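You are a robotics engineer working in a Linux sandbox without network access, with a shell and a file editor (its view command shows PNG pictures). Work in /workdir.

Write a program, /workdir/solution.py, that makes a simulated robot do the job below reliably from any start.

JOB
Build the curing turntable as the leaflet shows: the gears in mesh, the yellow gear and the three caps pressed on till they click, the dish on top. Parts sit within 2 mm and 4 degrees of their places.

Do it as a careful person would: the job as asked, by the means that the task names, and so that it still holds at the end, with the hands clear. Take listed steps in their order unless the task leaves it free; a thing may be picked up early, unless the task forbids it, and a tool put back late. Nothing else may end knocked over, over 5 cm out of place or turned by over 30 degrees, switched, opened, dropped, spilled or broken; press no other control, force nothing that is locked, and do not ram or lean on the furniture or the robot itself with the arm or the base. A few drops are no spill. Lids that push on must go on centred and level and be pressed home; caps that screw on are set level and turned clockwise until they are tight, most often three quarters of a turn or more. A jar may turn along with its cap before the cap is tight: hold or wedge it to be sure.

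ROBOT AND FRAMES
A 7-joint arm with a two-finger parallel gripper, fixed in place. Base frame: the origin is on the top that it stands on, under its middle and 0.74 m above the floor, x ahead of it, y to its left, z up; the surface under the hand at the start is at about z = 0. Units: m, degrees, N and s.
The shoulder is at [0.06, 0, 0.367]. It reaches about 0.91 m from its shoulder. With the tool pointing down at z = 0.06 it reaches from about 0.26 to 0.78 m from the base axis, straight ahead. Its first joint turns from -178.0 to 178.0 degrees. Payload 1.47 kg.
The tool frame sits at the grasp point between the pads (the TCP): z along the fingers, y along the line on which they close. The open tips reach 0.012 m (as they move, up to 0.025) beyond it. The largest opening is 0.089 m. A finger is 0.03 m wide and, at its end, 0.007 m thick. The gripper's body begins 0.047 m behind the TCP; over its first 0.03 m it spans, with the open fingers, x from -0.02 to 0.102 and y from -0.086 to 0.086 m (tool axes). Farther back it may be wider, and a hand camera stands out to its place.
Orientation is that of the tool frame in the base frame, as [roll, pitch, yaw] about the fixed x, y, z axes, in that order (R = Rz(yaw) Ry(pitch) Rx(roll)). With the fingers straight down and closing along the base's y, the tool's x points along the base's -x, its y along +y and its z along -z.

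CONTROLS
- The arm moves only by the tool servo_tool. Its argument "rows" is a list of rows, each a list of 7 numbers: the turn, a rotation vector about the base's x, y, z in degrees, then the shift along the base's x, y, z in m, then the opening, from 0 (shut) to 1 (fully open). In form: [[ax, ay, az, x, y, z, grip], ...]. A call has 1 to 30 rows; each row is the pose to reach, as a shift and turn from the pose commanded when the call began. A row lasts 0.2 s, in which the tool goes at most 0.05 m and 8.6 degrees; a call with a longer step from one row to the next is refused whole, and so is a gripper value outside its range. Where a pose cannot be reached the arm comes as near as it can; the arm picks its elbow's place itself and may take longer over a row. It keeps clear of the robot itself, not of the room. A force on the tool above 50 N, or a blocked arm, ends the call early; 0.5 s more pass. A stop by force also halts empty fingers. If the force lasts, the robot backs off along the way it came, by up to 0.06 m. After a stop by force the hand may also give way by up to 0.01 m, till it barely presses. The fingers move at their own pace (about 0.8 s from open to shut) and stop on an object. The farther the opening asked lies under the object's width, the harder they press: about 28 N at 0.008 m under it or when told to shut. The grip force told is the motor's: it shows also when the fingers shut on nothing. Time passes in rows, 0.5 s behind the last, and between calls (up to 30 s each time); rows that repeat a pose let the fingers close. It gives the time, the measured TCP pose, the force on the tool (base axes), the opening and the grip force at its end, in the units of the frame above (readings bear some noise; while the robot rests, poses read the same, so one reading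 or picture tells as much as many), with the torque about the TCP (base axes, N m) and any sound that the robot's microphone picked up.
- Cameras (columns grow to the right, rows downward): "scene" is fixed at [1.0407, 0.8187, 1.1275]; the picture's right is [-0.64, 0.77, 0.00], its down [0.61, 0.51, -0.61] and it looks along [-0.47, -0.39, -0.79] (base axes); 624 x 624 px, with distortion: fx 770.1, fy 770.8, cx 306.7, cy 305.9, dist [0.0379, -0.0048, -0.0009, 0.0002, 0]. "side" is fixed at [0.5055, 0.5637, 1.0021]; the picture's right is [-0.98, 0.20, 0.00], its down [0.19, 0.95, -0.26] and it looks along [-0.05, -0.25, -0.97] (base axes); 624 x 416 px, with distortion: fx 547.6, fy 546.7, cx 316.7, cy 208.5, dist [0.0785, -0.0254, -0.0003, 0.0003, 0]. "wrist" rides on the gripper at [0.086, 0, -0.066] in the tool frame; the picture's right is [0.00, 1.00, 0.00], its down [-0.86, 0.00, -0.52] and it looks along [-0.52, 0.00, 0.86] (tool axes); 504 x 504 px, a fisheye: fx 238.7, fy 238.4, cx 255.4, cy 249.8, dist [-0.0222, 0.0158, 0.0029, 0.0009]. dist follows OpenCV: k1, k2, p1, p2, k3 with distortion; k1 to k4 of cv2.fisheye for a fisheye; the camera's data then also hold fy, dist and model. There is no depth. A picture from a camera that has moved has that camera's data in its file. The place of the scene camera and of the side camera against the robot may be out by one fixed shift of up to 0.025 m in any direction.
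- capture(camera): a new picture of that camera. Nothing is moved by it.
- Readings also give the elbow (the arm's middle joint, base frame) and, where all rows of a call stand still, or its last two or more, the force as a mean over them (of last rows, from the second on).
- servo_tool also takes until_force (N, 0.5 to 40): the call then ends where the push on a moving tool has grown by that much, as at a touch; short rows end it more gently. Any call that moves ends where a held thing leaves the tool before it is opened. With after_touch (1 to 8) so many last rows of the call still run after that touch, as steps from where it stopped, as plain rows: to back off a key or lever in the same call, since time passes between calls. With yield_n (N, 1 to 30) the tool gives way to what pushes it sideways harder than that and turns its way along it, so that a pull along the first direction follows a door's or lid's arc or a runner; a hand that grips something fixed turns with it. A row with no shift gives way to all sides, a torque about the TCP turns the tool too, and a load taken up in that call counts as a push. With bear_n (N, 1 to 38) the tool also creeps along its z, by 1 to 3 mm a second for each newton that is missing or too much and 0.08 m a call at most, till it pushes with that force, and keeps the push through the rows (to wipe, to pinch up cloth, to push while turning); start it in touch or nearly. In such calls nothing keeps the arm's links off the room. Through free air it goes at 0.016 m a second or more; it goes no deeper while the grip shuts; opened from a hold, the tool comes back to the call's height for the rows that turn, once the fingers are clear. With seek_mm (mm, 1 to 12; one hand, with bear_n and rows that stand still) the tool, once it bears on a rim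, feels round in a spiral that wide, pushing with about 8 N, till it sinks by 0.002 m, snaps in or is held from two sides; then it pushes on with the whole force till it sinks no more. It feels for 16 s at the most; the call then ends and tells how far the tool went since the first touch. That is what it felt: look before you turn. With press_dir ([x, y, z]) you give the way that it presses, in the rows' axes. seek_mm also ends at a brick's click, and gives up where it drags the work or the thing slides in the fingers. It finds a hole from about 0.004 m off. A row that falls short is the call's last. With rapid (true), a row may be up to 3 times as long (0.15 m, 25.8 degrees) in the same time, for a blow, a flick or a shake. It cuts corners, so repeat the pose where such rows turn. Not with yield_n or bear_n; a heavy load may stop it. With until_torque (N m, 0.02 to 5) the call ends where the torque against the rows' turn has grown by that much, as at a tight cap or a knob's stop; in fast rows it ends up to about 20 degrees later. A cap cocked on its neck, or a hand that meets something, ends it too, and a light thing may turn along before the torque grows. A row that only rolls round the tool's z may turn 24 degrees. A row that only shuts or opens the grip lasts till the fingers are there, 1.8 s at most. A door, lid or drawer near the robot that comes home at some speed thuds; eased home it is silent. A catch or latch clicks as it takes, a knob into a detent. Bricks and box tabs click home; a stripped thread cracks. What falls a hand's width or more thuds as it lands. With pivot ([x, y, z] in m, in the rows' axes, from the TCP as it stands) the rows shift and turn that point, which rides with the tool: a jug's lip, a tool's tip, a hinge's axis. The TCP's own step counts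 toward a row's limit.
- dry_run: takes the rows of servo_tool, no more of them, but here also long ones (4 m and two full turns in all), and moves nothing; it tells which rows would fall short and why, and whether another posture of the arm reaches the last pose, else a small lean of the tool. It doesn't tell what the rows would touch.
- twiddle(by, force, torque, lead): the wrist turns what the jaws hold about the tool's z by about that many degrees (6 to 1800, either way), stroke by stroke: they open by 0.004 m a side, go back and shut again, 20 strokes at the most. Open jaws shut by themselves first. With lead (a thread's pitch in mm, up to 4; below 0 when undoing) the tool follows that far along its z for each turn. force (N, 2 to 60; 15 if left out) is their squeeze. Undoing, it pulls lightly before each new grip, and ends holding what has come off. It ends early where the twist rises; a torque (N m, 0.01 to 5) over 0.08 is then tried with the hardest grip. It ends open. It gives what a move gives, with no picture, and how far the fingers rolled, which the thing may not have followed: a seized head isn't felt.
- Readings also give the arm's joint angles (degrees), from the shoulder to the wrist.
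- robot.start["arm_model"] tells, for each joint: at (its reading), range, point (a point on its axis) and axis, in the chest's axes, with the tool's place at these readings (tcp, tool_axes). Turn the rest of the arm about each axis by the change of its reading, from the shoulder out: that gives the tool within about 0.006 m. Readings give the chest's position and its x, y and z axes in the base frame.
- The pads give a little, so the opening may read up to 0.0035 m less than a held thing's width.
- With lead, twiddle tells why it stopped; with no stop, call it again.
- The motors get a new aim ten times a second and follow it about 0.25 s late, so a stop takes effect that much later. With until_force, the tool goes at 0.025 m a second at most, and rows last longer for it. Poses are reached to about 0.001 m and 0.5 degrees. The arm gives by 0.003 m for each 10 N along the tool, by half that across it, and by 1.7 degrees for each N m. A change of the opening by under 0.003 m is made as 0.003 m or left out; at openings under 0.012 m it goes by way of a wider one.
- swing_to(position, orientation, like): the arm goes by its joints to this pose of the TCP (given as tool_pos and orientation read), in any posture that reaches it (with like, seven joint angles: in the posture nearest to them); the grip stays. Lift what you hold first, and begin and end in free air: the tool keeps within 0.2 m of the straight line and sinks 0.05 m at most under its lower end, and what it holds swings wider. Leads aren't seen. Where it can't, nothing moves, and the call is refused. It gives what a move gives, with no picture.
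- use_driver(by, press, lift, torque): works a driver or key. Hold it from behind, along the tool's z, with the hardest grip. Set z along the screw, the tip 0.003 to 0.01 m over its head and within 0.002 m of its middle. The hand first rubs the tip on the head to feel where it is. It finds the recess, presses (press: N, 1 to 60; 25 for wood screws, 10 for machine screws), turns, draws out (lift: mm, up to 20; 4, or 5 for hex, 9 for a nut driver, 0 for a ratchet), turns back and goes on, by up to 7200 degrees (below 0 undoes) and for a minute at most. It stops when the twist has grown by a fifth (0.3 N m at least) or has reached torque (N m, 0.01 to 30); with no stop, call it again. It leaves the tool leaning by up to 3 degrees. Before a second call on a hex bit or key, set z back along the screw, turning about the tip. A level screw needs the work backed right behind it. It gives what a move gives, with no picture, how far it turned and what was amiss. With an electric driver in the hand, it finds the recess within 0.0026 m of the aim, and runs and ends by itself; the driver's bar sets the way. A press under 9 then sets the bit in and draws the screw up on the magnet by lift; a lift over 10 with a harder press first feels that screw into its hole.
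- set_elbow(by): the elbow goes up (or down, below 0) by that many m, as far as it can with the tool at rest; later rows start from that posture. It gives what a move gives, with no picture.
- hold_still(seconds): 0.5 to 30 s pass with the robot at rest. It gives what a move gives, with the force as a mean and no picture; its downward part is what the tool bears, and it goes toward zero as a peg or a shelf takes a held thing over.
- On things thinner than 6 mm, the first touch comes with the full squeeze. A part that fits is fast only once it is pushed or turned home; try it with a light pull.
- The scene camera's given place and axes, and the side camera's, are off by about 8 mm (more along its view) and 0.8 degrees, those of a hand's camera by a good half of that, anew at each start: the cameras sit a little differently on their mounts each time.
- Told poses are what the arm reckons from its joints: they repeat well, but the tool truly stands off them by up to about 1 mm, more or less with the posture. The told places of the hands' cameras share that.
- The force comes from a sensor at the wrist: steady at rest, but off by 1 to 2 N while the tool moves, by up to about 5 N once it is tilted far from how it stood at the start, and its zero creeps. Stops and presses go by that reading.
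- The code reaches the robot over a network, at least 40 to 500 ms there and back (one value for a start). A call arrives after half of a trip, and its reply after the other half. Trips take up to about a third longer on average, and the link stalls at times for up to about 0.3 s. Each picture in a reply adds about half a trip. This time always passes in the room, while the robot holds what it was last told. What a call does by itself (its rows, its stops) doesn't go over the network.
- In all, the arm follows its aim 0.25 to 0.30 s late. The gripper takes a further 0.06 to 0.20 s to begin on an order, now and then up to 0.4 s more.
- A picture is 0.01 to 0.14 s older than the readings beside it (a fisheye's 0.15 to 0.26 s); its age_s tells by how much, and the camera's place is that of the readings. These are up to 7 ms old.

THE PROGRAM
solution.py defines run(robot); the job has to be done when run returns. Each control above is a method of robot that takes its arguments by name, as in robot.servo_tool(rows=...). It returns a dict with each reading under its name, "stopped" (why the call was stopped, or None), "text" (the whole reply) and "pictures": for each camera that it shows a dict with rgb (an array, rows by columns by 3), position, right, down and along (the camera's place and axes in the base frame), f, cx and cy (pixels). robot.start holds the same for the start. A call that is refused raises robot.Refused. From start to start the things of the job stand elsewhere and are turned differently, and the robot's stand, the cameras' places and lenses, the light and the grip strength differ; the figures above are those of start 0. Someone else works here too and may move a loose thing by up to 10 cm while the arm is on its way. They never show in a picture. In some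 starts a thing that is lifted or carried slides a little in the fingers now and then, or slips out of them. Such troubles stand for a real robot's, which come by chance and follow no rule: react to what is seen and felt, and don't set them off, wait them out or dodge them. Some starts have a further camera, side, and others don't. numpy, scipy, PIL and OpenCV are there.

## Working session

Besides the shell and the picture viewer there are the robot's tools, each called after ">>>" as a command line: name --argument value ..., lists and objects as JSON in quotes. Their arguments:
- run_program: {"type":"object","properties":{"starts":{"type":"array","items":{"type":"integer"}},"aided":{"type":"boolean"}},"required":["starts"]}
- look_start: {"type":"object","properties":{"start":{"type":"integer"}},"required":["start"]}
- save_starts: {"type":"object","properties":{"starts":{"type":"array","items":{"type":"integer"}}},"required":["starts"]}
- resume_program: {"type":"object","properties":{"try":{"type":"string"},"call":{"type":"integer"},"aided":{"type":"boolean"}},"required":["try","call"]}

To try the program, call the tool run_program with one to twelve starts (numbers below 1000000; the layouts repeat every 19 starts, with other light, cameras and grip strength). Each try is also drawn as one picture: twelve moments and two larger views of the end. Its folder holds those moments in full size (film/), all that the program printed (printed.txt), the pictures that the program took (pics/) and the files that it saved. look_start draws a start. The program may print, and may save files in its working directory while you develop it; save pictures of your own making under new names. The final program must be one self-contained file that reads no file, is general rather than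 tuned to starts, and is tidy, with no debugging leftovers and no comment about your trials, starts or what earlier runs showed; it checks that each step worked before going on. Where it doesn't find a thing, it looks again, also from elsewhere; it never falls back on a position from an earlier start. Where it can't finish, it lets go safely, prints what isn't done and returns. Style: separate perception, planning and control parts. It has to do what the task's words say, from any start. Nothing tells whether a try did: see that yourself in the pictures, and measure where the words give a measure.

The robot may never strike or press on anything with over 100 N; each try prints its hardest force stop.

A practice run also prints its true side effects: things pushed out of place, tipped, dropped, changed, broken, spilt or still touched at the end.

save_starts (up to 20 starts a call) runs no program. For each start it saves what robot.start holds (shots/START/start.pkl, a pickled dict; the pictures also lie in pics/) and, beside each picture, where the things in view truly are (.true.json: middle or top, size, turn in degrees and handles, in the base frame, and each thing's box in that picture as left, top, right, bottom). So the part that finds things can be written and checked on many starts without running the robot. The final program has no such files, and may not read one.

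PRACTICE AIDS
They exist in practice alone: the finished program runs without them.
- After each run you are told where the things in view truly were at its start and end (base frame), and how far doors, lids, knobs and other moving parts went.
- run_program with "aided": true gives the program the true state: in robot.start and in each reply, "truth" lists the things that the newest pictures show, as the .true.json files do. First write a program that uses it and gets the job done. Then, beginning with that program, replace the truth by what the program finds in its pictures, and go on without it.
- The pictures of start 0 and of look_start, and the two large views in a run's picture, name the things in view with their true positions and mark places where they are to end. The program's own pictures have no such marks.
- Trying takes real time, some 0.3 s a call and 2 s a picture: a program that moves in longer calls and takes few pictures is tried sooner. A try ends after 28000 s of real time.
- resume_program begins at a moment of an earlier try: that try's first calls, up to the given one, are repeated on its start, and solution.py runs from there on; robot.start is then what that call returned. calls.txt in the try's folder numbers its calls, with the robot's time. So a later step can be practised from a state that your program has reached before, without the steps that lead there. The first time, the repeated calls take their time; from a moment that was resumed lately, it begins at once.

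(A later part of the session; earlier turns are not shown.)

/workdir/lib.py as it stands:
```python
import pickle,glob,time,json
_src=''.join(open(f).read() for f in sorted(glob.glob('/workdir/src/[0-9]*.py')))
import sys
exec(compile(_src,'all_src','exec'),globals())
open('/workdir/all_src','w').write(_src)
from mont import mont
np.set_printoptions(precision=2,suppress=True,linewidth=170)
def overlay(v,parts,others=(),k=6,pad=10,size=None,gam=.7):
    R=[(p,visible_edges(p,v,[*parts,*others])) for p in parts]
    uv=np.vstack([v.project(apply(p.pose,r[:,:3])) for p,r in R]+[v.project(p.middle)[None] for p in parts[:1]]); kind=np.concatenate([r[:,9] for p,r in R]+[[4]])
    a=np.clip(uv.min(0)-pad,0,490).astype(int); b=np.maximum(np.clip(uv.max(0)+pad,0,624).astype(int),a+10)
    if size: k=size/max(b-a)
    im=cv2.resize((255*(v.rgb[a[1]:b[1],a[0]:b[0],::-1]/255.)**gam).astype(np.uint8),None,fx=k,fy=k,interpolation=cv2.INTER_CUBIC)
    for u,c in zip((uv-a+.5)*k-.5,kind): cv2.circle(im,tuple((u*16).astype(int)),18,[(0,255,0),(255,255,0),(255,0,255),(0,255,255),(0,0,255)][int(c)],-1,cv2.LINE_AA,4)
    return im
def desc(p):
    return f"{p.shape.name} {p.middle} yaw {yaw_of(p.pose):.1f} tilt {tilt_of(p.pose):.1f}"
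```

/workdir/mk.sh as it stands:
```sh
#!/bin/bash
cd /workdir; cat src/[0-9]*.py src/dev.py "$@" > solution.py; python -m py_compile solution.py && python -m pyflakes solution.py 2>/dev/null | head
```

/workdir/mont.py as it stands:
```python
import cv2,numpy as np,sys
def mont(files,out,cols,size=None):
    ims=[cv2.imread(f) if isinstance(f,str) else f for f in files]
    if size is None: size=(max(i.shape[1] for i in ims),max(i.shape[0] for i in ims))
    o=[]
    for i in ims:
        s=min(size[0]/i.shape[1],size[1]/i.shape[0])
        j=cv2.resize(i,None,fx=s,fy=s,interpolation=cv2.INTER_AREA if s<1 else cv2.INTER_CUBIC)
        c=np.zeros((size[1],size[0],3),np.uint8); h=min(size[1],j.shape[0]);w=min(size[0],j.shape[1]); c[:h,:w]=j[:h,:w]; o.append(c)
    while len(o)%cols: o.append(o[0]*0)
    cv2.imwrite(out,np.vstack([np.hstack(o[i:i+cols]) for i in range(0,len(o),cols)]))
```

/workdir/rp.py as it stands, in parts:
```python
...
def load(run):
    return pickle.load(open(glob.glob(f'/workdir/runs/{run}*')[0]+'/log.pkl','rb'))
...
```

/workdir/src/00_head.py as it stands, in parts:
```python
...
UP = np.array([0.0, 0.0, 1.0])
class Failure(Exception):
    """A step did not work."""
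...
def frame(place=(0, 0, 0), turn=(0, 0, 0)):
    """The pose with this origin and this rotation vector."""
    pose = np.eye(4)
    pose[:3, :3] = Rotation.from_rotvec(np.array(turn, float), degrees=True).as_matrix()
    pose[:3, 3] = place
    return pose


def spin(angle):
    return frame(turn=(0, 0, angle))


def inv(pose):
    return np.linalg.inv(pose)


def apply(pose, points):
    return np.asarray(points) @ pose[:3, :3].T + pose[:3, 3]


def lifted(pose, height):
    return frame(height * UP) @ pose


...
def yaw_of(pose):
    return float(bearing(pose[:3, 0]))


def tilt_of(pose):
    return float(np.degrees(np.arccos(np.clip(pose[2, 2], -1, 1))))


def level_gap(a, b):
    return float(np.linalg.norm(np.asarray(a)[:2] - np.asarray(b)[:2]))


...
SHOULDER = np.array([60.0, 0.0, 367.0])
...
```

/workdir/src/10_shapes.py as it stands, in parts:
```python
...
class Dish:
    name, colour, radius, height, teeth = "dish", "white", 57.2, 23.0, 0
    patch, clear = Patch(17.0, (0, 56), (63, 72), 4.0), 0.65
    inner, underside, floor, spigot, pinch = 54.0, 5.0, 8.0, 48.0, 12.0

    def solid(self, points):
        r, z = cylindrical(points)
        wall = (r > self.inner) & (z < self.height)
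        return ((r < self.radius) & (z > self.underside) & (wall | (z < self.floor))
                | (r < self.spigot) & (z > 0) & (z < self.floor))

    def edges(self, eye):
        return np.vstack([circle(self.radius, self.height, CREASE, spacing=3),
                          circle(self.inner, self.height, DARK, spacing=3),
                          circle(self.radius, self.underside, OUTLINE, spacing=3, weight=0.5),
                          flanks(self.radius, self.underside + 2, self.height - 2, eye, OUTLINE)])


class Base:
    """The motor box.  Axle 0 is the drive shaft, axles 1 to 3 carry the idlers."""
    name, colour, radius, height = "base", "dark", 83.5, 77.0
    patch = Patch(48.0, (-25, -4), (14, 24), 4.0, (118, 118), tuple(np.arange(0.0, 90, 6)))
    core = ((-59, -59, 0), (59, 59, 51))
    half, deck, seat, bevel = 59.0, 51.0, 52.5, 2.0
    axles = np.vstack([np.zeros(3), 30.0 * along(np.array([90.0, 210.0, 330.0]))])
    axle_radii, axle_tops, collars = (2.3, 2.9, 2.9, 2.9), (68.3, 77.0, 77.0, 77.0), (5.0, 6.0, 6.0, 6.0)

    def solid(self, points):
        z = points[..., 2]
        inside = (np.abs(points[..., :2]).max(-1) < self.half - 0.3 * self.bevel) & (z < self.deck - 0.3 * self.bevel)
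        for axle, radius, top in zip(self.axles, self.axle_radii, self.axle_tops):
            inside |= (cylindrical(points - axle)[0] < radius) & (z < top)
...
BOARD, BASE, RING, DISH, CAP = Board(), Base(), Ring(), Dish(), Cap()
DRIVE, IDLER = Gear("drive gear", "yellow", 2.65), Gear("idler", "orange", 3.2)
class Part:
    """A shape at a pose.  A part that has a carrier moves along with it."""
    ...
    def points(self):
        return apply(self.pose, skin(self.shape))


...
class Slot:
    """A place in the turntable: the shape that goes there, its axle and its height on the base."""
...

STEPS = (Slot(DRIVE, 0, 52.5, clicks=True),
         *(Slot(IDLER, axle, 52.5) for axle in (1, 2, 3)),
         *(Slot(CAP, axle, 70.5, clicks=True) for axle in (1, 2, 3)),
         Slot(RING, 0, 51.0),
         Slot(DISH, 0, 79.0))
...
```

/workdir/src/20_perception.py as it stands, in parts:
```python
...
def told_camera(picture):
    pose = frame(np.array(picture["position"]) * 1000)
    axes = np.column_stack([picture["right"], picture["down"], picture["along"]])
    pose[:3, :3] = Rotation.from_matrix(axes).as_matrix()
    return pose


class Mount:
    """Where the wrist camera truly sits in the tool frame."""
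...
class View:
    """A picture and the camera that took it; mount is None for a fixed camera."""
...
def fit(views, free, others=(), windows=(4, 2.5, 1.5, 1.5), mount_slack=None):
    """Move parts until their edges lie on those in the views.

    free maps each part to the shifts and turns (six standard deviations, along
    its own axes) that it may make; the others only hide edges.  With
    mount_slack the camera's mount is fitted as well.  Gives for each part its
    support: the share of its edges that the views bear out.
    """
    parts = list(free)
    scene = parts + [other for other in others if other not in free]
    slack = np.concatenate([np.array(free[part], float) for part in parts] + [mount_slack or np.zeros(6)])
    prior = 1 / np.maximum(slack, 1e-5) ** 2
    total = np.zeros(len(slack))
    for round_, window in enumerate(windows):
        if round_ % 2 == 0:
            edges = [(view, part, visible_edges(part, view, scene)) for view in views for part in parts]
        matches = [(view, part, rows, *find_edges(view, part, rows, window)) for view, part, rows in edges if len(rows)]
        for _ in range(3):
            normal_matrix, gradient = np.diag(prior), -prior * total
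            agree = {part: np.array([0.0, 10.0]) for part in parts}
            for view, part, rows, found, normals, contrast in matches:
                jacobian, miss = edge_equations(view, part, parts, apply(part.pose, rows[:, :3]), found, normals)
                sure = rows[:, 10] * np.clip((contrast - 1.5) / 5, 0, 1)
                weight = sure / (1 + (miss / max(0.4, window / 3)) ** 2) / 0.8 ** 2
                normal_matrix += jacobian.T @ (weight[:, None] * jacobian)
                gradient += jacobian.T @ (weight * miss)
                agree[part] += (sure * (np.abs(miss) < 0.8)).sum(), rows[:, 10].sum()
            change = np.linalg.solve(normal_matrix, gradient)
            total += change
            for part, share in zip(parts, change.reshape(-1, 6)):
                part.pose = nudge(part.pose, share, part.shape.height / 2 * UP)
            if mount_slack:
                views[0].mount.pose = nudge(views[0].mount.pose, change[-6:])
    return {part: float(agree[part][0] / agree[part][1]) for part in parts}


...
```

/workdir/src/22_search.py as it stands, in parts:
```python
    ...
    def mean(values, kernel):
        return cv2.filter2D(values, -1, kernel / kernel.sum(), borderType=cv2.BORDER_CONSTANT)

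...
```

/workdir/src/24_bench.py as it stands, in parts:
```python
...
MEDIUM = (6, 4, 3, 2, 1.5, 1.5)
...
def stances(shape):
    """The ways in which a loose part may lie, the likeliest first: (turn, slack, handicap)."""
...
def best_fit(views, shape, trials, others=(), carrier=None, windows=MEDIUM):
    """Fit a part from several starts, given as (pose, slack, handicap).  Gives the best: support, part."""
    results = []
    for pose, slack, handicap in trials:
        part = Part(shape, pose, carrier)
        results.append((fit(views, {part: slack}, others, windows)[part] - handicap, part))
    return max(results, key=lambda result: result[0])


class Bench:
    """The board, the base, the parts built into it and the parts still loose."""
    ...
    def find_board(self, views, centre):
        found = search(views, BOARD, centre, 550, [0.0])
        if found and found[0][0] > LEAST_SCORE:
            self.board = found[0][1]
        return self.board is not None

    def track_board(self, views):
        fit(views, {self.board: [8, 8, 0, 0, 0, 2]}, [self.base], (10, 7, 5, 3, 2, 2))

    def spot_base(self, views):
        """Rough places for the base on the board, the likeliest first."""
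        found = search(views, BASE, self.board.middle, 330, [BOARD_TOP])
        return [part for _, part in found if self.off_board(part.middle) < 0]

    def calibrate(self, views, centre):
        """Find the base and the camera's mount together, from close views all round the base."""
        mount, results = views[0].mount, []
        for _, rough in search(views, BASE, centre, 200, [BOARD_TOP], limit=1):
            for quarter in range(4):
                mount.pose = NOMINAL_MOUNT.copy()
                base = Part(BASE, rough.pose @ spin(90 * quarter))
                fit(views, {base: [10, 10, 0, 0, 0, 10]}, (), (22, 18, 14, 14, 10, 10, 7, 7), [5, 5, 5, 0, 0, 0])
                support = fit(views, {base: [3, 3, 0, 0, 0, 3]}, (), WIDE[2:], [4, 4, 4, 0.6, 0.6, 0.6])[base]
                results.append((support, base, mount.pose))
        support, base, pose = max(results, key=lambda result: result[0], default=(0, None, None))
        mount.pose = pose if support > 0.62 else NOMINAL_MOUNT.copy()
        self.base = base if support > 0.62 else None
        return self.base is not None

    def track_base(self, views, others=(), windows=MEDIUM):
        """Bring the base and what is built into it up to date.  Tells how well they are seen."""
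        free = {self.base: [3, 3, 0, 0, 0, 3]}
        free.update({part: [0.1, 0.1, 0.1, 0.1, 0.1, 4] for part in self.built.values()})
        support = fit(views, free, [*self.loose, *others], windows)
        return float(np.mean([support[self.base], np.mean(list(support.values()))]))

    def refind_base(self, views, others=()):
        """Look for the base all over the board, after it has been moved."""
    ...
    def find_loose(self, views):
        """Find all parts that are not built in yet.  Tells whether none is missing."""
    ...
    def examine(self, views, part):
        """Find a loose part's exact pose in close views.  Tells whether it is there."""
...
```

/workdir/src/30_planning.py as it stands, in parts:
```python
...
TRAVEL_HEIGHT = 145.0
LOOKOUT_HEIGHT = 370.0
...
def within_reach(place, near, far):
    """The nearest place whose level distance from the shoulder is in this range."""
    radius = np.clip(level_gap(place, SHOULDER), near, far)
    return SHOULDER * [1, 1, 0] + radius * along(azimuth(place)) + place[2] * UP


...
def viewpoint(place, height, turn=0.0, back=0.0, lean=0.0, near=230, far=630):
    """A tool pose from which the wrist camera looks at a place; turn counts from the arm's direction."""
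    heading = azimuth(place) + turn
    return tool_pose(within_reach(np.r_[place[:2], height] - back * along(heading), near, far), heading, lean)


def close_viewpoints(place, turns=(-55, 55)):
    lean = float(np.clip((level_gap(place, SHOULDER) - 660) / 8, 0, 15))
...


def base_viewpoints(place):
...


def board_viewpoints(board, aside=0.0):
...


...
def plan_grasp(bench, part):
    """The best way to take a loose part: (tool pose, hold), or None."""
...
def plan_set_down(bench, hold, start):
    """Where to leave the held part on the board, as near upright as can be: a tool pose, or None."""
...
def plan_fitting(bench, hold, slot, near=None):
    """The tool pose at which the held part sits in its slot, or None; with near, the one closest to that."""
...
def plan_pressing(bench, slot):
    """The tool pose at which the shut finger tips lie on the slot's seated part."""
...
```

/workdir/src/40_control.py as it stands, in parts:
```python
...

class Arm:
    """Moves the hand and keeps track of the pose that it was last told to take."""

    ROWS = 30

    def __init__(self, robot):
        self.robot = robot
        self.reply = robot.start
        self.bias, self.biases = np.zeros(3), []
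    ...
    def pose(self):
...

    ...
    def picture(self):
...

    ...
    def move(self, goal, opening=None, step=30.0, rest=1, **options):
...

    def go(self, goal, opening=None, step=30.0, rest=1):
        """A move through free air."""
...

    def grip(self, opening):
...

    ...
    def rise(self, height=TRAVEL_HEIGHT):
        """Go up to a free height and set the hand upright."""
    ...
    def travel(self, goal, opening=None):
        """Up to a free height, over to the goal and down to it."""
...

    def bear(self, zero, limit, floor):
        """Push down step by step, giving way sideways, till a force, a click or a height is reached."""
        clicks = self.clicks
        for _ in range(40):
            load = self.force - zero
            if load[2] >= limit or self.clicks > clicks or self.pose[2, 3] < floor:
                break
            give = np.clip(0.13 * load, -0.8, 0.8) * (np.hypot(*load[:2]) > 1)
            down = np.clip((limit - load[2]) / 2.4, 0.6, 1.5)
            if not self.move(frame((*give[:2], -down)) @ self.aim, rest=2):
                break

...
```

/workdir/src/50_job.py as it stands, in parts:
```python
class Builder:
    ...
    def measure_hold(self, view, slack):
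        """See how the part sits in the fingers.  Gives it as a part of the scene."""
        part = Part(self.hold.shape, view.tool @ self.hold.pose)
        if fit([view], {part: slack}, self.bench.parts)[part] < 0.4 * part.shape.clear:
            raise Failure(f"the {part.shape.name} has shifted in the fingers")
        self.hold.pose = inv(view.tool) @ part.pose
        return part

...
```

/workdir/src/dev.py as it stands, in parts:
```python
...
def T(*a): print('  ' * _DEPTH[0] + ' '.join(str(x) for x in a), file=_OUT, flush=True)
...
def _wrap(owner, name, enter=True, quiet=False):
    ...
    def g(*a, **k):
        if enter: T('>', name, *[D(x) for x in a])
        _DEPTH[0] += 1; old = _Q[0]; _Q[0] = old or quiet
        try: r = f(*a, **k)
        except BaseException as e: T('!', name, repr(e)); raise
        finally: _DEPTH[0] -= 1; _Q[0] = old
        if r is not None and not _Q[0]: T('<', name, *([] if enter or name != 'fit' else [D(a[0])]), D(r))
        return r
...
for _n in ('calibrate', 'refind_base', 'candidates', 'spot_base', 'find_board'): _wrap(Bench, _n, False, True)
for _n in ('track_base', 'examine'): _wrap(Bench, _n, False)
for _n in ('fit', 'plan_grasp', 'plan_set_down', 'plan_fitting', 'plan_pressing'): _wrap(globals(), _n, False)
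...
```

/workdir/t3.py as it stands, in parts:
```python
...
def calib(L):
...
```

>>> run_program --starts '[12]'

```text
start 12: the program ran to its end; ended at 185 s after 115 calls; force stops 0; side effects: none; picture: runs/010_start12/film.png
truly, at the start (base frame, m): turntable base middle [0.25, -0.31, 0.047], turned 90.0 degrees; orange idler gear middle [0.393, -0.225, 0.017], turned -41.0 degrees; orange idler gear middle [0.319, 0.002, 0.009], turned -50.0 degrees; orange idler gear middle [0.355, -0.134, 0.017], turned 151.0 degrees; blue ring gear middle [0.23, -0.485, 0.025], turned 90.0 degrees; white drip dish middle [0.23, -0.135, 0.02], turned 90.0 degrees; yellow drive gear middle [0.345, -0.371, 0.017], turned -98.0 degrees; white axle cap middle [0.381, -0.282, 0.014], turned -78.0 degrees; white axle cap middle [0.355, -0.516, 0.014], turned 90.0 degrees; white axle cap middle [0.355, -0.562, 0.014], turned 90.0 degrees; turntable leaflet middle [0.011, -0.427, 0.133], turned 90.0 degrees; turntable kit board middle [0.27, -0.31, 0.004], turned 90.0 degrees; sanding block middle [0.19, -0.85, 0.125], turned 90.0 degrees
truly, at the end (base frame, m): turntable base middle [0.25, -0.31, 0.047], turned 90.0 degrees; orange idler gear middle [0.393, -0.225, 0.017], turned -41.0 degrees; orange idler gear middle [0.319, 0.002, 0.009], turned -50.0 degrees; orange idler gear middle [0.355, -0.134, 0.017], turned 151.0 degrees; blue ring gear middle [0.23, -0.485, 0.025], turned 90.0 degrees; white drip dish middle [0.23, -0.135, 0.02], turned 90.0 degrees; yellow drive gear middle [0.345, -0.371, 0.017], turned -98.0 degrees; white axle cap middle [0.381, -0.282, 0.014], turned -78.0 degrees; white axle cap middle [0.355,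 -0.516, 0.014], turned 90.0 degrees; white axle cap middle [0.355, -0.562, 0.014], turned 90.0 degrees; turntable kit board middle [0.27, -0.31, 0.004], turned 90.0 degrees; turntable leaflet middle [0.011, -0.427, 0.133], turned 90.0 degrees
deck [ 291.32 -309.57   59.55] [-1.3  1.8  5.4]
pin [ 219.22 -309.57   84.65] [-0.8  1.9  5.6]
board [ 230.42 -486.77    7.65] [0.4 0.5 3.8]
ringtop [ 247.62 -535.87   40.65] [-0.2  1.1  4. ]
dishfloor [ 246.02 -146.37   16.35] [-0.6  0.6  3.3]
dishrim [ 274.02 -167.87   30.35] [-0.2  0.2  3. ]
hub [ 345.42 -370.07   25.75] [-1.3  1.6  5. ]
cap [ 380.12 -282.27   18.55] [-1.6  1.4  5.2]
board [ 370.12 -247.37    7.55] [-1.2  0.6  6.2]
pictures 11 calls 115 cpu 16
```

```bash
cd /workdir && python - <<'E'
p='/workdir/src/20_perception.py'; s=open(p).read()
s=s.replace('''Gives for each part its
    support: the share of its edges that the views bear out.''','''Gives the support: the
    share of the free parts' edges that the views bear out.''')
s=s.replace("            agree = {part: np.array([0.0, 10.0]) for part in parts}\n","            borne_out, expected = 0.0, 10.0\n")
s=s.replace("                agree[part] += (sure * (np.abs(miss) < 0.8)).sum(), rows[:, 10].sum()\n","                borne_out += (sure * (np.abs(miss) < 0.8)).sum()\n                expected += rows[:, 10].sum()\n")
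s=s.replace("    return {part: float(agree[part][0] / agree[part][1]) for part in parts}","    return float(borne_out / expected)")
open(p,'w').write(s)
p='/workdir/src/24_bench.py'; s=open(p).read()
s=s.replace("others, windows)[part] - handicap","others, windows) - handicap").replace("0.6, 0.6, 0.6])[base]","0.6, 0.6, 0.6])")
s=s.replace('''        support = fit(views, free, [*self.loose, *others], windows)
        return float(np.mean([support[self.base], np.mean(list(support.values()))]))''','''        return fit(views, free, [*self.loose, *others], windows)''')
open(p,'w').write(s)
p='/workdir/src/50_job.py'; s=open(p).read()
s=s.replace("self.bench.parts)[part]","self.bench.parts)")
open(p,'w').write(s)
E
cat > t7.py <<'E'
from lib import *
from t3 import calib,about
D=[pickle.load(open(f'runs/006_start{s}/log.pkl','rb')) for s in (3,6,8,9)]
for deck,seat,bevel in ((51,52.5,2),(52,52.5,2),(52,53,2),(52,52.7,3),(52,52.7,4),(52,53,4),(52,53,5.5)):
    Base.deck,Base.seat,Base.bevel=deck,seat,bevel; S=[];Z=[]
    for L in D:
        m,base=calib(L); W=[View(e['pic'],m,88.7) for e in L if e['tag']=='base']
        S.append(fit(W,{base:[1,1,0,0,0,1]},windows=(1.5,)))
        C=[e for e in L if e['tag']=='close']; t=C[-1]['target']; V=[View(e['pic'],m,88.7) for e in C[-2:]]; c=np.array(t['centre'])*1000; z=8 if c[2]>10 else 0
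        p=Part(CAP,frame((c[0],c[1],z))); fit(V,{p:[4,4,4,0,0,0]},windows=MEDIUM); Z.append(p.pose[2,3]-z)
        t=C[0]['target']; V=[View(e['pic'],m,88.7) for e in C[:2]]; c=np.array(t['centre'])*1000
        sh=DRIVE if 'drive' in t['name'] else IDLER
        s,p=best_fit(V,sh,[(frame(c)@tn@frame(-9*UP),a,b) for tn,a,b in list(stances(sh))[1]]); Z.append(p.points[:,2].min())
    print(deck,seat,bevel,np.array(S),np.array(Z[::2]),np.array(Z[1::2]))
E
python t7.py
```

```text
51 52.5 2 [0.92 0.9  0.89 0.88] [-1.1  -0.97 -1.67 -1.62] [-0.03  1.    0.16  1.84]
52 52.5 2 [0.91 0.87 0.82 0.85] [-0.88 -0.87 -1.75 -1.5 ] [0.71 1.25 0.57 1.93]
52 53 2 [0.91 0.9  0.89 0.87] [-0.43 -0.4  -0.99 -0.97] [1.17 0.86 1.8  1.5 ]
52 52.7 3 [0.92 0.91 0.91 0.89] [-0.73 -0.74 -1.46 -1.26] [0.85 1.43 0.39 1.2 ]
52 52.7 4 [0.92 0.92 0.92 0.89] [-0.88 -0.84 -1.6  -1.43] [0.14 0.37 0.64 1.95]
52 53 4 [0.92 0.92 0.92 0.89] [-0.75 -0.62 -1.4  -1.31] [0.29 0.53 0.39 2.16]
52 53 5.5 [0.89 0.89 0.91 0.87] [-1.06 -0.74 -1.53 -1.64] [0.   0.31 0.69 1.92]
```

```bash
cd /workdir && python - <<'E'
p='/workdir/src/10_shapes.py'; s=open(p).read()
s=s.replace("half, deck, seat, bevel = 59.0, 51.0, 52.5, 2.0","half, deck, seat, bevel = 59.0, 52.0, 53.0, 3.5").replace("core = ((-59, -59, 0), (59, 59, 51))","core = ((-59, -59, 0), (59, 59, 52))")
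s=s.replace("Slot(DRIVE, 0, 52.5,","Slot(DRIVE, 0, 53.0,").replace("Slot(IDLER, axle, 52.5)","Slot(IDLER, axle, 53.0)").replace("Slot(CAP, axle, 70.5,","Slot(CAP, axle, 71.0,").replace("Slot(RING, 0, 51.0)","Slot(RING, 0, 52.0)")
s=s.replace("54.0, 5.0, 8.0, 48.0, 12.0","54.0, 6.0, 8.8, 48.0, 11.5")
open(p,'w').write(s)

p='/workdir/src/40_control.py'; s=open(p).read()
s=s[:s.index("    def bear(self")]+'''    def lower(self, goal, push):
        """Go down to a little under the goal until the push is felt or a click is heard, then take the push off.

        The hand gives way sideways, as the base would slide otherwise.  Tells how far above the goal it stopped.
        """
        self.move(self.aim)
        zero, clicks, floor = self.force, self.clicks, goal[2, 3] - 3
        for _ in range(30):
            load, height = self.force - zero, self.pose[2, 3]
            if load[2] >= push or self.clicks > clicks or height < floor + 0.7:
                break
            give = np.clip(0.13 * load[:2], -0.8, 0.8) * (np.hypot(*load[:2]) > 1)
            if load[2] < 1 and height > goal[2, 3] + 3:
                self.move(frame((*give, floor - self.aim[2, 3])) @ self.aim, step=1.3, rest=0, until_force=4)
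                self.move(self.aim)
            elif not self.move(frame((*give, -np.clip((push - load[2]) / STIFFNESS, 0.7, 2.5))) @ self.aim, rest=2):
                break
        load, height = self.force - zero, self.pose[2, 3]
        for _ in range(3):
            if np.linalg.norm(load) < 2:
                break
            self.move(frame((*(0.13 * load[:2] * (load[2] < 2)), max(load[2] - 0.5, 0) / STIFFNESS)) @ self.aim, rest=2)
            load = self.force - zero
        return height - goal[2, 3]
'''
s=s.replace('''class Arm:''','''STIFFNESS = 2.4


class Arm:''')
open(p,'w').write(s)
E
cat > src/50_job.py <<'E'


class Builder:
    """Carries out the leaflet's steps and checks each of them."""

    def __init__(self, robot):
        self.arm, self.mount, self.bench = Arm(robot), Mount(), Bench()
        self.scene_camera = told_camera(robot.start["pictures"]["scene"])
        self.hold = None
        self.done = []

    def build(self):
        self.find_base()
        self.survey()
        for slot in STEPS:
            self.install(slot)
            self.done.append(slot)

    # ---- Looking ----

    def look(self, pose=None):
        if pose is not None:
            self.arm.travel(pose)
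        return View(self.arm.picture(), self.mount, self.arm.width)

    def find_base(self):
        """Find the board from high up, then the base on it, and calibrate the camera on the base."""
        eye, sight = self.scene_camera[:3, 3], self.scene_camera[:3, 2]
        centre = within_reach(eye - sight * eye[2] / sight[2], 340, 560)
        for turns in ((-12, 12), (-25, 0, 25), (-45, -20, 20, 45)):
            places = [SHOULDER + apply(spin(turn), centre - SHOULDER) for turn in turns]
            views = [self.look(viewpoint(place, LOOKOUT_HEIGHT)) for place in places]
            if self.bench.find_board(views, centre):
                for rough in self.bench.spot_base(views)[:2]:
                    if self.bench.calibrate([self.look(pose) for pose in base_viewpoints(rough.middle)], rough.middle):
                        return
        raise Failure("the base was not found")

    def locate_base(self):
        """Look at the base anew from two sides, and from higher up if it has been moved."""
        for _ in range(3):
            views = [self.look(pose) for pose in close_viewpoints(self.bench.base.middle)]
            if self.bench.track_base(views) > 0.55:
                return views
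            self.bench.refind_base([self.look(pose) for pose in board_viewpoints(self.bench.board)])
        raise Failure("the base was lost")

    def survey(self):
        """Find all loose parts, from more places if some are missing."""
        views = []
        for aside in (0, 90, -90):
            views += [self.look(pose) for pose in board_viewpoints(self.bench.board, aside)]
            self.bench.track_board(views)
            if self.bench.find_loose(views):
                return

    def inspect(self, part):
        views = [self.look(pose) for pose in close_viewpoints(part.middle)]
        if not self.bench.examine(views, part):
            raise Failure(f"the {part.shape.name} is not where it was seen")

    def measure_hold(self, view, slack):
        """See how the part sits in the fingers.  Gives it as a part of the scene."""
        part = Part(self.hold.shape, view.tool @ self.hold.pose)
        if fit([view], {part: slack}, self.bench.parts) < 0.4 * part.shape.clear:
            raise Failure(f"the {part.shape.name} has shifted in the fingers")
        self.hold.pose = inv(view.tool) @ part.pose
        return part

    # ---- Taking and leaving parts ----

    def fetch(self, shape):
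        """Get a part into a hold from which it can be built in, setting it down in between if need be."""
        parts = [part for part in self.bench.loose if part.shape is shape]
        if not parts:
            raise Failure(f"no {shape.name} was found")
        part = min(parts, key=lambda part: level_gap(part.middle, self.bench.base.middle))
        for _ in range(4):
            self.inspect(part)
            self.take(part)
            if self.hold.ready:
                return
            part = self.set_down()
        raise Failure(f"the {shape.name} could not be set upright")

    def take(self, part):
        arm, plan = self.arm, plan_grasp(self.bench, part)
        if plan is None:
            raise Failure(f"there is no room to take the {part.shape.name}")
        tool, hold = plan
        arm.travel(tool @ frame(-25 * UP), hold.opening)
        flat = tilt_of(part.pose) < 0.1
        slack = [1.5, 1.5, 0, 0, 0, 2] if flat else [0.7, 0.7, 0.7, 1, 1, 2]
        if fit([self.look()], {part: slack}, self.bench.parts) < 0.4 * part.shape.clear:
            raise Failure(f"the {part.shape.name} has been moved")
        if not arm.move(part.pose @ inv(hold.pose), step=3, until_force=6):
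            arm.move(tool @ frame(-25 * UP))
            raise Failure(f"the fingers met something beside the {part.shape.name}")
        arm.grip(0)
        if abs(arm.width - hold.width + 0.7) > 2.5:
            arm.grip(hold.opening)
            raise Failure(f"the fingers missed the {part.shape.name}")
        self.hold = hold
        self.bench.loose.remove(part)
        self.measure_hold(self.look(), [1.5, 1.5, 0.1, 0.3, 0.3, 3] if flat else [1, 1, 0.7, 1.5, 1.5, 3])
        arm.go(lifted(arm.aim, 20), step=7, rest=0)

    def set_down(self):
        """Leave the held part on a free spot of the board.  Gives it as a loose part."""
        arm, hold = self.arm, self.hold
        goal = plan_set_down(self.bench, hold, arm.aim[:3, 3])
        if goal is None:
            raise Failure(f"there is no room to set the {hold.shape.name} down")
        arm.travel(lifted(goal, 14))
        arm.lower(goal, 1.5)
        part = Part(hold.shape, arm.pose @ hold.pose)
        self.bench.loose.append(part)
        self.release()
        return part

    def release(self):
        self.arm.grip(self.hold.opening)
        self.hold = None
        self.arm.go(lifted(self.arm.aim, 25), step=8, rest=0)

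    # ---- Building in ----

    def install(self, slot):
        for _ in range(6):
            try:
                clicks = self.arm.clicks
                if slot not in self.bench.built:
                    self.fetch(slot.shape)
                    self.insert(slot)
                if slot.clicks and self.arm.clicks == clicks:
                    self.press(slot)
                self.verify(slot)
                return
            except Failure as trouble:
                print(f"{slot.shape.name}: {trouble}")
                self.recover(slot)
        raise Failure(f"the {slot.shape.name} would not go in")

    def recover(self, slot):
        """Free the hand and see anew where everything is."""
        self.arm.move(self.arm.aim)
        if self.hold is not None and self.arm.width > self.hold.width / 2:
            self.set_down()
        self.hold = None
        self.arm.rise()
        self.arm.grip(60)
        self.locate_base()
        self.survey()

    def hover(self, slot):
        """Bring the held part over its slot.  Gives the tool pose at which it would be seated."""
        height = max(part.points[:, 2].max() for part in (self.bench.base, *self.bench.built.values())) + 8
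        for _ in range(3):
            goal = plan_fitting(self.bench, self.hold, slot)
            if goal is None:
                raise Failure(f"there is no room to fit the {slot.shape.name}")
            above = height - slot.pose(self.bench.base)[2, 3]
            view = self.look(lifted(goal, above))
            part = self.measure_hold(view, [1, 1, 0.3, 0.5, 0.5, 3])
            if self.bench.track_base([view], [part]) > 0.45:
                goal = plan_fitting(self.bench, self.hold, slot, goal)
                self.arm.go(lifted(goal, above), rest=0)
                return goal
            self.locate_base()
        raise Failure("the base is not seen under the hand")

    def insert(self, slot):
        arm, bench = self.arm, self.bench
        goal = self.hover(slot)
        if arm.lower(goal, 6 if slot.clicks else 4) > (3.2 if slot.clicks else 2.0):
            arm.go(lifted(arm.aim, TRAVEL_HEIGHT - arm.aim[2, 3]), step=8)
            raise Failure(f"the {slot.shape.name} stopped short of its seat")
        pose = frame(slot.pose(bench.base)[:3, 3], yaw_of(arm.pose @ self.hold.pose) * UP)
        bench.built[slot] = Part(slot.shape, pose, bench.base)
        self.release()

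    def press(self, slot):
        """Press the part home with the shut finger tips."""
        arm, goal = self.arm, plan_pressing(self.bench, slot)
        arm.grip(0)
        arm.travel(lifted(goal, 8))
        clicks = arm.clicks
        arm.lower(goal, 40)
        arm.go(lifted(goal, 15), step=5, rest=0)
        if arm.clicks == clicks:
            raise Failure(f"the {slot.shape.name} did not click")

    def verify(self, slot):
        self.arm.go(lifted(self.arm.aim, max(0.0, 135 - self.arm.aim[2, 3])), 60)
        view, part = self.look(), self.bench.built[slot]
        self.bench.track_base([view])
        big = slot.shape in (RING, DISH)
        fit([view], {part: [2, 2, 3, 2, 2, 3] if big else [0.2, 0.2, 3, 0.5, 0.5, 3]}, self.bench.parts)


def run(robot):
    Builder(robot).build()
E
python - <<'E'
p='/workdir/src/dev.py'; s=open(p).read()
s=s.replace("T('<', name, *([] if enter or name != 'fit' else [D(a[0])]), D(r))","T('<', name, *([] if name != 'fit' else [D(a[0]), D(list(a[1])[0])]), *([D(a[1]), D(a[0].base)] if name == 'track_base' else []), D(r))")
s=s.replace("for _n in ('track_base', 'examine'): _wrap(Bench, _n, False)","_wrap(Bench, 'track_base', False, True); _wrap(Bench, 'examine', False); _wrap(Arm, 'lower', False)")
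open(p,'w').write(s)
E
./mk.sh
```

```text
(no output)
```

>>> run_program --starts '[0,1,3,4,9,10,11,18]' --aided true

```text
start 0: the program ran to its end; ended at 402 s after 263 calls; force stops 0; side effects: none; picture: runs/011_start0/film.png
truly, at the start (base frame, m): turntable base middle [0.419, 0.243, 0.047], turned -179.0 degrees; orange idler gear middle [0.306, 0.405, 0.014], turned -19.0 degrees; orange idler gear middle [0.241, 0.398, 0.016], turned 70.0 degrees; orange idler gear middle [0.169, 0.371, 0.017], turned -31.0 degrees; blue ring gear middle [0.595, 0.227, 0.025], turned -179.0 degrees; white drip dish middle [0.245, 0.218, 0.02], turned -179.0 degrees; yellow drive gear middle [0.387, 0.338, 0.017], turned 56.0 degrees; white axle cap middle [0.466, 0.367, 0.014], turned 128.0 degrees; white axle cap middle [0.623, 0.353, 0.014], turned -179.0 degrees; white axle cap middle [0.793, 0.239, 0.006], turned -137.0 degrees; turntable kit board middle [0.419, 0.263, 0.004], turned -179.0 degrees; turntable leaflet middle [0.595, -0.014, 0.133], turned -180.0 degrees
truly, at the end (base frame, m): turntable base middle [0.42, 0.243, 0.047], turned -179.0 degrees; orange idler gear middle [0.421, 0.213, 0.07], turned 80.0 degrees; orange idler gear middle [0.445, 0.259, 0.07], turned 109.0 degrees; orange idler gear middle [0.294, 0.352, 0.017], turned -100.0 degrees; blue ring gear middle [0.595, 0.228, 0.025], turned -179.0 degrees; white drip dish middle [0.245, 0.218, 0.02], turned -179.0 degrees; yellow drive gear middle [0.42, 0.243, 0.07], turned 29.0 degrees; white axle cap middle [0.466, 0.367, 0.014], turned 128.0 degrees; white axle cap middle [0.623, 0.353, 0.014], turned -179.0 degrees; white axle cap middle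 [0.793, 0.239, 0.006], turned -137.0 degrees; turntable kit board middle [0.419, 0.263, 0.004], turned -179.0 degrees
idler: the arm was stopped on its way
idler: the idler stopped short of its seat
Traceback (most recent call last):
  File "solution.py", line 1460, in g
    try: r = f(*a, **k)
             ~^^^^^^^^^
  File "solution.py", line 1408, in insert
    raise Failure(f"the {slot.shape.name} stopped short of its seat")
<run_path>.Failure: the idler stopped short of its seat

During handling of the above exception, another exception occurred:

Traceback (most recent call last):
  File "solution.py", line 1205, in travel
    self.swing(over)
    ~~~~~~~~~~^^^^^^
  File "solution.py", line 1186, in swing
    raise Failure("the arm was stopped on its way")
<run_path>.Failure: the arm was stopped on its way
pictures 44 calls 263 cpu 43

start 1: the program ran to its end; ended at 561 s after 401 calls; force stops 0; side effects: none; picture: runs/011_start1/film.png
truly, at the start (base frame, m): turntable base middle [0.24, -0.4, 0.047], turned 88.0 degrees; orange idler gear middle [0.39, -0.331, 0.017], turned 64.0 degrees; orange idler gear middle [0.36, -0.26, 0.017], turned 119.0 degrees; orange idler gear middle [0.401, -0.204, 0.017], turned -15.0 degrees; blue ring gear middle [0.212, -0.574, 0.025], turned 88.0 degrees; white drip dish middle [0.227, -0.225, 0.02], turned 88.0 degrees; yellow drive gear middle [0.336, -0.466, 0.017], turned -87.0 degrees; white axle cap middle [0.387, -0.464, 0.014], turned -19.0 degrees; white axle cap middle [0.336, -0.61, 0.014], turned 88.0 degrees; white axle cap middle [0.334, -0.656, 0.014], turned 88.0 degrees; turntable kit board middle [0.26, -0.401, 0.004], turned 88.0 degrees
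truly, at the end (base frame, m): turntable base middle [0.24, -0.401, 0.047], turned 88.0 degrees; orange idler gear middle [0.21, -0.399, 0.07], turned 149.0 degrees; orange idler gear middle [0.254, -0.427, 0.07], turned 149.0 degrees; orange idler gear middle [0.256, -0.376, 0.07], turned 149.0 degrees; blue ring gear middle [0.24, -0.401, 0.077], turned 143.0 degrees; white drip dish middle [0.24, -0.4, 0.099], turned 47.0 degrees; yellow drive gear middle [0.24, -0.401, 0.07], turned -169.0 degrees; white axle cap middle [0.21, -0.399, 0.084], turned 4.0 degrees; white axle cap middle [0.254, -0.427, 0.084], turned 103.0 degrees; white axle cap middle [0.256, -0.375, 0.084], turned -167.0 degrees; turntable kit board middle [0.26, -0.401, 0.004], turned 88.0 degrees; turntable leaflet middle [-0.01, -0.58, 0.133], turned 90.0 degrees
idler: the arm was stopped on its way
pictures 75 calls 401 cpu 64

start 3: the program ran to its end; ended at 799 s after 492 calls; force stops 0; side effects: none; picture: runs/011_start3/film.png
truly, at the start (base frame, m): turntable base middle [0.253, -0.409, 0.047], turned 14.0 degrees; orange idler gear middle [0.388, -0.341, 0.016], turned -49.0 degrees; orange idler gear middle [0.305, -0.257, 0.017], turned -132.0 degrees; orange idler gear middle [0.422, -0.141, 0.009], turned 131.0 degrees; blue ring gear middle [0.211, -0.588, 0.025], turned 91.0 degrees; white drip dish middle [0.207, -0.238, 0.02], turned 91.0 degrees; yellow drive gear middle [0.335, -0.522, 0.017], turned 91.0 degrees; white axle cap middle [0.401, -0.477, 0.007], turned -87.0 degrees; white axle cap middle [0.336, -0.618, 0.014], turned 91.0 degrees; white axle cap middle [0.149, -0.663, 0.014], turned -105.0 degrees; turntable leaflet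 middle [-0.01, -0.58, 0.133], turned 90.0 degrees
truly, at the end (base frame, m): turntable base middle [0.253, -0.41, 0.047], turned 14.0 degrees; orange idler gear middle [0.246, -0.381, 0.07], turned -29.0 degrees; orange idler gear middle [0.231, -0.431, 0.07], turned 92.0 degrees; orange idler gear middle [0.282, -0.418, 0.07], turned -88.0 degrees; blue ring gear middle [0.211, -0.588, 0.025], turned 91.0 degrees; white drip dish middle [0.207, -0.238, 0.02], turned 91.0 degrees; yellow drive gear middle [0.253, -0.41, 0.07], turned 71.0 degrees; white axle cap middle [0.303, -0.257, 0.014], turned -70.0 degrees; white axle cap middle [0.336, -0.618, 0.014], turned 91.0 degrees; white axle cap middle [0.15, -0.664, 0.014], turned -105.0 degrees; turntable kit board middle [0.249, -0.413, 0.004], turned 91.0 degrees
idler: the idler stopped short of its seat
idler: the arm was stopped on its way
cap: there is no room to take the cap
cap: the arm was stopped on its way
cap: the cap is not where it was seen
cap: the cap is not where it was seen
cap: the cap is not where it was seen
cap: the cap is not where it was seen
Traceback (most recent call last):
  File "solution.py", line 1460, in g
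    try: r = f(*a, **k)
             ~^^^^^^^^^
  File "solution.py", line 1373, in install
    raise Failure(f"the {slot.shape.name} would not go in")
<run_path>.Failure: the cap would not go in
pictures 106 calls 492 cpu 89

start 4: the program ran to its end; ended at 904 s after 545 calls; force stops 0; side effects: none; picture: runs/011_start4/film.png
truly, at the start (base frame, m): turntable base middle [0.318, 0.235, 0.047], turned 99.0 degrees; orange idler gear middle [0.288, 0.404, 0.015], turned -1.0 degrees; orange idler gear middle [0.223, 0.392, 0.017], turned -20.0 degrees; orange idler gear middle [0.081, 0.317, 0.017], turned 36.0 degrees; blue ring gear middle [0.525, 0.223, 0.025], turned -180.0 degrees; white drip dish middle [0.175, 0.222, 0.02], turned -180.0 degrees; yellow drive gear middle [0.36, 0.367, 0.017], turned -114.0 degrees; white axle cap middle [0.412, 0.332, 0.014], turned -160.0 degrees; white axle cap middle [0.428, 0.393, 0.014], turned -144.0 degrees; white axle cap middle [0.712, 0.279, 0.006], turned 134.0 degrees; turntable kit board middle [0.35, 0.263, 0.004], turned -180.0 degrees
truly, at the end (base frame, m): turntable base middle [0.319, 0.236, 0.047], turned 99.0 degrees; orange idler gear middle [0.289, 0.231, 0.07], turned 1.0 degrees; orange idler gear middle [0.338, 0.213, 0.07], turned -55.0 degrees; orange idler gear middle [0.33, 0.264, 0.07], turned 89.0 degrees; blue ring gear middle [0.354, 0.243, 0.082], turned -98.0 degrees; white drip dish middle [0.495, 0.222, 0.02], turned 55.0 degrees; yellow drive gear middle [0.319, 0.236, 0.07], turned -60.0 degrees; white axle cap middle [0.289, 0.231, 0.084], turned -126.0 degrees; white axle cap middle [0.338, 0.213, 0.084], turned -100.0 degrees; white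 axle cap middle [0.329, 0.264, 0.084], turned -172.0 degrees; turntable leaflet middle [0.557, -0.012, 0.133], turned 179.0 degrees; sanding block middle [0.9, 0.19, 0.125], turned -180.0 degrees; turntable kit board middle [0.35, 0.263, 0.004], turned -180.0 degrees; oak board middle [0.94, 0.35, 0.125], turned -180.0 degrees; wax tin middle [0.89, 0.05, 0.122], turned -180.0 degrees
cap: the cap has been moved
dish: the dish has shifted in the fingers
Traceback (most recent call last):
  File "solution.py", line 1460, in g
    try: r = f(*a, **k)
             ~^^^^^^^^^
  File "solution.py", line 1297, in measure_hold
    raise Failure(f"the {part.shape.name} has shifted in the fingers")
<run_path>.Failure: the dish has shifted in the fingers

During handling of the above exception, another exception occurred:

Traceback (most recent call last):
  File "solution.py", line 1460, in g
    try: r = f(*a, **k)
             ~^^^^^^^^^
  File "solution.py", line 1277, in locate_base
    raise Failure("the base was lost")
<run_path>.Failure: the base was lost
pictures 99 calls 545 cpu 100

start 9: the program ran to its end; ended at 761 s after 426 calls; force stops 0; side effects: turntable planet1 on the floor; picture: runs/011_start9/film.png
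truly, at the start (base frame, m): turntable base middle [0.339, -0.026, 0.047], turned 102.0 degrees; orange idler gear middle [0.409, 0.12, 0.017], turned -72.0 degrees; orange idler gear middle [0.25, 0.335, 0.009], turned -66.0 degrees; orange idler gear middle [0.32, 0.175, 0.017], turned -10.0 degrees; blue ring gear middle [0.47, -0.145, 0.025], turned 135.0 degrees; white drip dish middle [0.223, 0.102, 0.02], turned 135.0 degrees; yellow drive gear middle [0.481, 0.105, 0.014], turned -23.0 degrees; white axle cap middle [0.548, -0.046, 0.014], turned 135.0 degrees; white axle cap middle [0.433, 0.073, 0.014], turned 172.0 degrees; white axle cap middle [0.695, -0.139, 0.006], turned 0.0 degrees; turntable kit board middle [0.375, 0.007, 0.004], turned 135.0 degrees; turntable leaflet middle [0.299, -0.293, 0.133], turned 136.0 degrees
truly, at the end (base frame, m): turntable base middle [0.339, -0.026, 0.047], turned 102.0 degrees; orange idler gear middle [0.31, -0.032, 0.07], turned -11.0 degrees; orange idler gear middle [0.849, 0.821, -0.731], turned -26.0 degrees; orange idler gear middle [0.36, -0.048, 0.07], turned -11.0 degrees; blue ring gear middle [0.47, -0.145, 0.025], turned 135.0 degrees; white drip dish middle [0.223, 0.102, 0.02], turned 135.0 degrees; yellow drive gear middle [0.339, -0.026, 0.07], turned 80.0 degrees; white axle cap middle [0.548, -0.046, 0.014], turned 135.0 degrees; white axle cap middle [0.433, 0.073, 0.014], turned 172.0 degrees; white axle cap middle [0.695, -0.139, 0.006], turned 0.0 degrees; turntable kit board middle [0.375, 0.007, 0.004], turned 135.0 degrees
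idler: the arm was stopped on its way
idler: no idler was found
idler: no idler was found
idler: no idler was found
idler: no idler was found
idler: no idler was found
Traceback (most recent call last):
  File "solution.py", line 1460, in g
    try: r = f(*a, **k)
             ~^^^^^^^^^
  File "solution.py", line 1373, in install
    raise Failure(f"the {slot.shape.name} would not go in")
<run_path>.Failure: the idler would not go in
pictures 117 calls 426 cpu 246

start 10: the program ran to its end; ended at 815 s after 485 calls; force stops 0; side effects: none; picture: runs/011_start10/film.png
truly, at the start (base frame, m): turntable base middle [0.374, -0.028, 0.047], turned 148.0 degrees; orange idler gear middle [0.405, 0.178, 0.015], turned -72.0 degrees; orange idler gear middle [0.215, 0.289, 0.009], turned -90.0 degrees; orange idler gear middle [0.254, 0.34, 0.009], turned -116.0 degrees; blue ring gear middle [0.47, -0.145, 0.025], turned 135.0 degrees; white drip dish middle [0.223, 0.102, 0.02], turned 135.0 degrees; yellow drive gear middle [0.485, 0.095, 0.016], turned 90.0 degrees; white axle cap middle [0.416, 0.064, 0.014], turned 109.0 degrees; white axle cap middle [0.581, -0.079, 0.014], turned 135.0 degrees; white axle cap middle [0.692, -0.206, 0.006], turned 44.0 degrees; turntable kit board middle [0.375, 0.007, 0.004], turned 135.0 degrees
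truly, at the end (base frame, m): turntable base middle [0.375, -0.027, 0.047], turned 148.0 degrees; orange idler gear middle [0.405, -0.029, 0.07], turned -63.0 degrees; orange idler gear middle [0.361, -0.001, 0.07], turned -124.0 degrees; blue ring gear middle [0.375, -0.027, 0.077], turned -178.0 degrees; white drip dish middle [0.375, -0.027, 0.099], turned 108.0 degrees; yellow drive gear middle [0.375, -0.027, 0.07], turned 133.0 degrees; white axle cap middle [0.359, -0.053, 0.084], turned 41.0 degrees; white axle cap middle [0.405, -0.029, 0.084], turned -175.0 degrees; white axle cap middle [0.361, -0.001, 0.084], turned -45.0 degrees; turntable kit board middle [0.375, 0.007, 0.004], turned 135.0 degrees; turntable leaflet middle [0.298, -0.282, 0.133], turned 133.0 degrees
truly, parts that move: heat gun switch turns from -7 (shut) to 7 (open) degrees: -7 at the start, -7 to -7 on the way, -7 at the end
drive gear: the drive gear has been moved
idler: the arm was stopped on its way
dish: the arm was stopped on its way
pictures 94 calls 485 cpu 66

start 11: the program ran to its end; ended at 574 s after 321 calls; force stops 0; side effects: none; picture: runs/011_start11/film.png
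truly, at the start (base frame, m): turntable base middle [0.253, -0.417, 0.047], turned 120.0 degrees; orange idler gear middle [0.39, -0.337, 0.017], turned 0.0 degrees; orange idler gear middle [0.393, -0.25, 0.017], turned 13.0 degrees; orange idler gear middle [0.385, -0.182, 0.017], turned -53.0 degrees; blue ring gear middle [0.211, -0.572, 0.025], turned 87.0 degrees; white drip dish middle [0.23, -0.222, 0.02], turned 87.0 degrees; yellow drive gear middle [0.383, -0.483, 0.017], turned -175.0 degrees; white axle cap middle [0.337, -0.564, 0.014], turned 87.0 degrees; white axle cap middle [0.382, -0.43, 0.014], turned 171.0 degrees; white axle cap middle [0.271, -0.774, 0.006], turned -159.0 degrees; turntable kit board middle [0.261, -0.399, 0.004], turned 87.0 degrees
truly, at the end (base frame, m): turntable base middle [0.253, -0.418, 0.047], turned 120.0 degrees; orange idler gear middle [0.227, -0.433, 0.07], turned 107.0 degrees; orange idler gear middle [0.279, -0.433, 0.07], turned 76.0 degrees; orange idler gear middle [0.253, -0.388, 0.07], turned -44.0 degrees; blue ring gear middle [0.211, -0.572, 0.025], turned 87.0 degrees; white drip dish middle [0.231, -0.223, 0.02], turned 87.0 degrees; yellow drive gear middle [0.253, -0.418, 0.07], turned -151.0 degrees; white axle cap middle [0.279, -0.433, 0.084], turned 177.0 degrees; white axle cap middle [0.227, -0.433, 0.084], turned -125.0 degrees; white axle cap middle [0.302, -0.205, 0.015], turned -149.0 degrees; turntable kit board middle [0.261, -0.4, 0.004], turned 87.0 degrees
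cap: the arm was stopped on its way
Traceback (most recent call last):
  File "solution.py", line 1203, in travel
    self.go(over, rest=0)
    ~~~~~~~^^^^^^^^^^^^^^
  File "solution.py", line 1168, in go
    raise Failure("the arm was stopped on its way")
<run_path>.Failure: the arm was stopped on its way

During handling of the above exception, another exception occurred:

Traceback (most recent call last):
  File "solution.py", line 1193, in rise
    self.go(upright(self.aim, height), rest=0)
    ~~~~~~~^^^^^^^^^^^^^^^^^^^^^^^^^^^^^^^^^^^
  File "solution.py", line 1168, in go
    raise Failure("the arm was stopped on its way")
<run_path>.Failure: the arm was stopped on its way
pictures 51 calls 321 cpu 63

start 18: the program ran to its end; ended at 982 s after 554 calls; force stops 0; side effects: none; picture: runs/011_start18/film.png
truly, at the start (base frame, m): turntable base middle [0.352, -0.018, 0.047], turned 135.0 degrees; orange idler gear middle [0.405, 0.123, 0.017], turned -68.0 degrees; orange idler gear middle [0.252, 0.337, 0.009], turned -60.0 degrees; orange idler gear middle [0.307, 0.148, 0.017], turned -118.0 degrees; blue ring gear middle [0.46, -0.157, 0.025], turned 135.0 degrees; white drip dish middle [0.214, 0.092, 0.02], turned 135.0 degrees; yellow drive gear middle [0.464, 0.05, 0.017], turned 24.0 degrees; white axle cap middle [0.539, -0.059, 0.014], turned 135.0 degrees; white axle cap middle [0.571, -0.092, 0.014], turned 135.0 degrees; white axle cap middle [0.603, -0.124, 0.014], turned 135.0 degrees; turntable kit board middle [0.366, -0.004, 0.004], turned 135.0 degrees
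truly, at the end (base frame, m): turntable base middle [0.352, -0.018, 0.047], turned 135.0 degrees; orange idler gear middle [0.331, -0.039, 0.07], turned 15.0 degrees; orange idler gear middle [0.345, 0.011, 0.07], turned -77.0 degrees; orange idler gear middle [0.381, -0.026, 0.07], turned 163.0 degrees; blue ring gear middle [0.468, -0.158, 0.025], turned 158.0 degrees; white drip dish middle [0.352, -0.018, 0.095], turned 132.0 degrees; yellow drive gear middle [0.352, -0.018, 0.07], turned 29.0 degrees; white axle cap middle [0.331, -0.039, 0.084], turned 164.0 degrees; white axle cap middle [0.381, -0.026, 0.084], turned 164.0 degrees; white axle cap middle [0.345, 0.011, 0.084], turned -101.0 degrees; turntable kit board middle [0.366, -0.004, 0.004], turned 135.0 degrees; turntable leaflet middle [0.302, -0.311, 0.133], turned 134.0 degrees
ring: the ring stopped short of its seat
ring: the ring stopped short of its seat
pictures 87 calls 554 cpu 57
```

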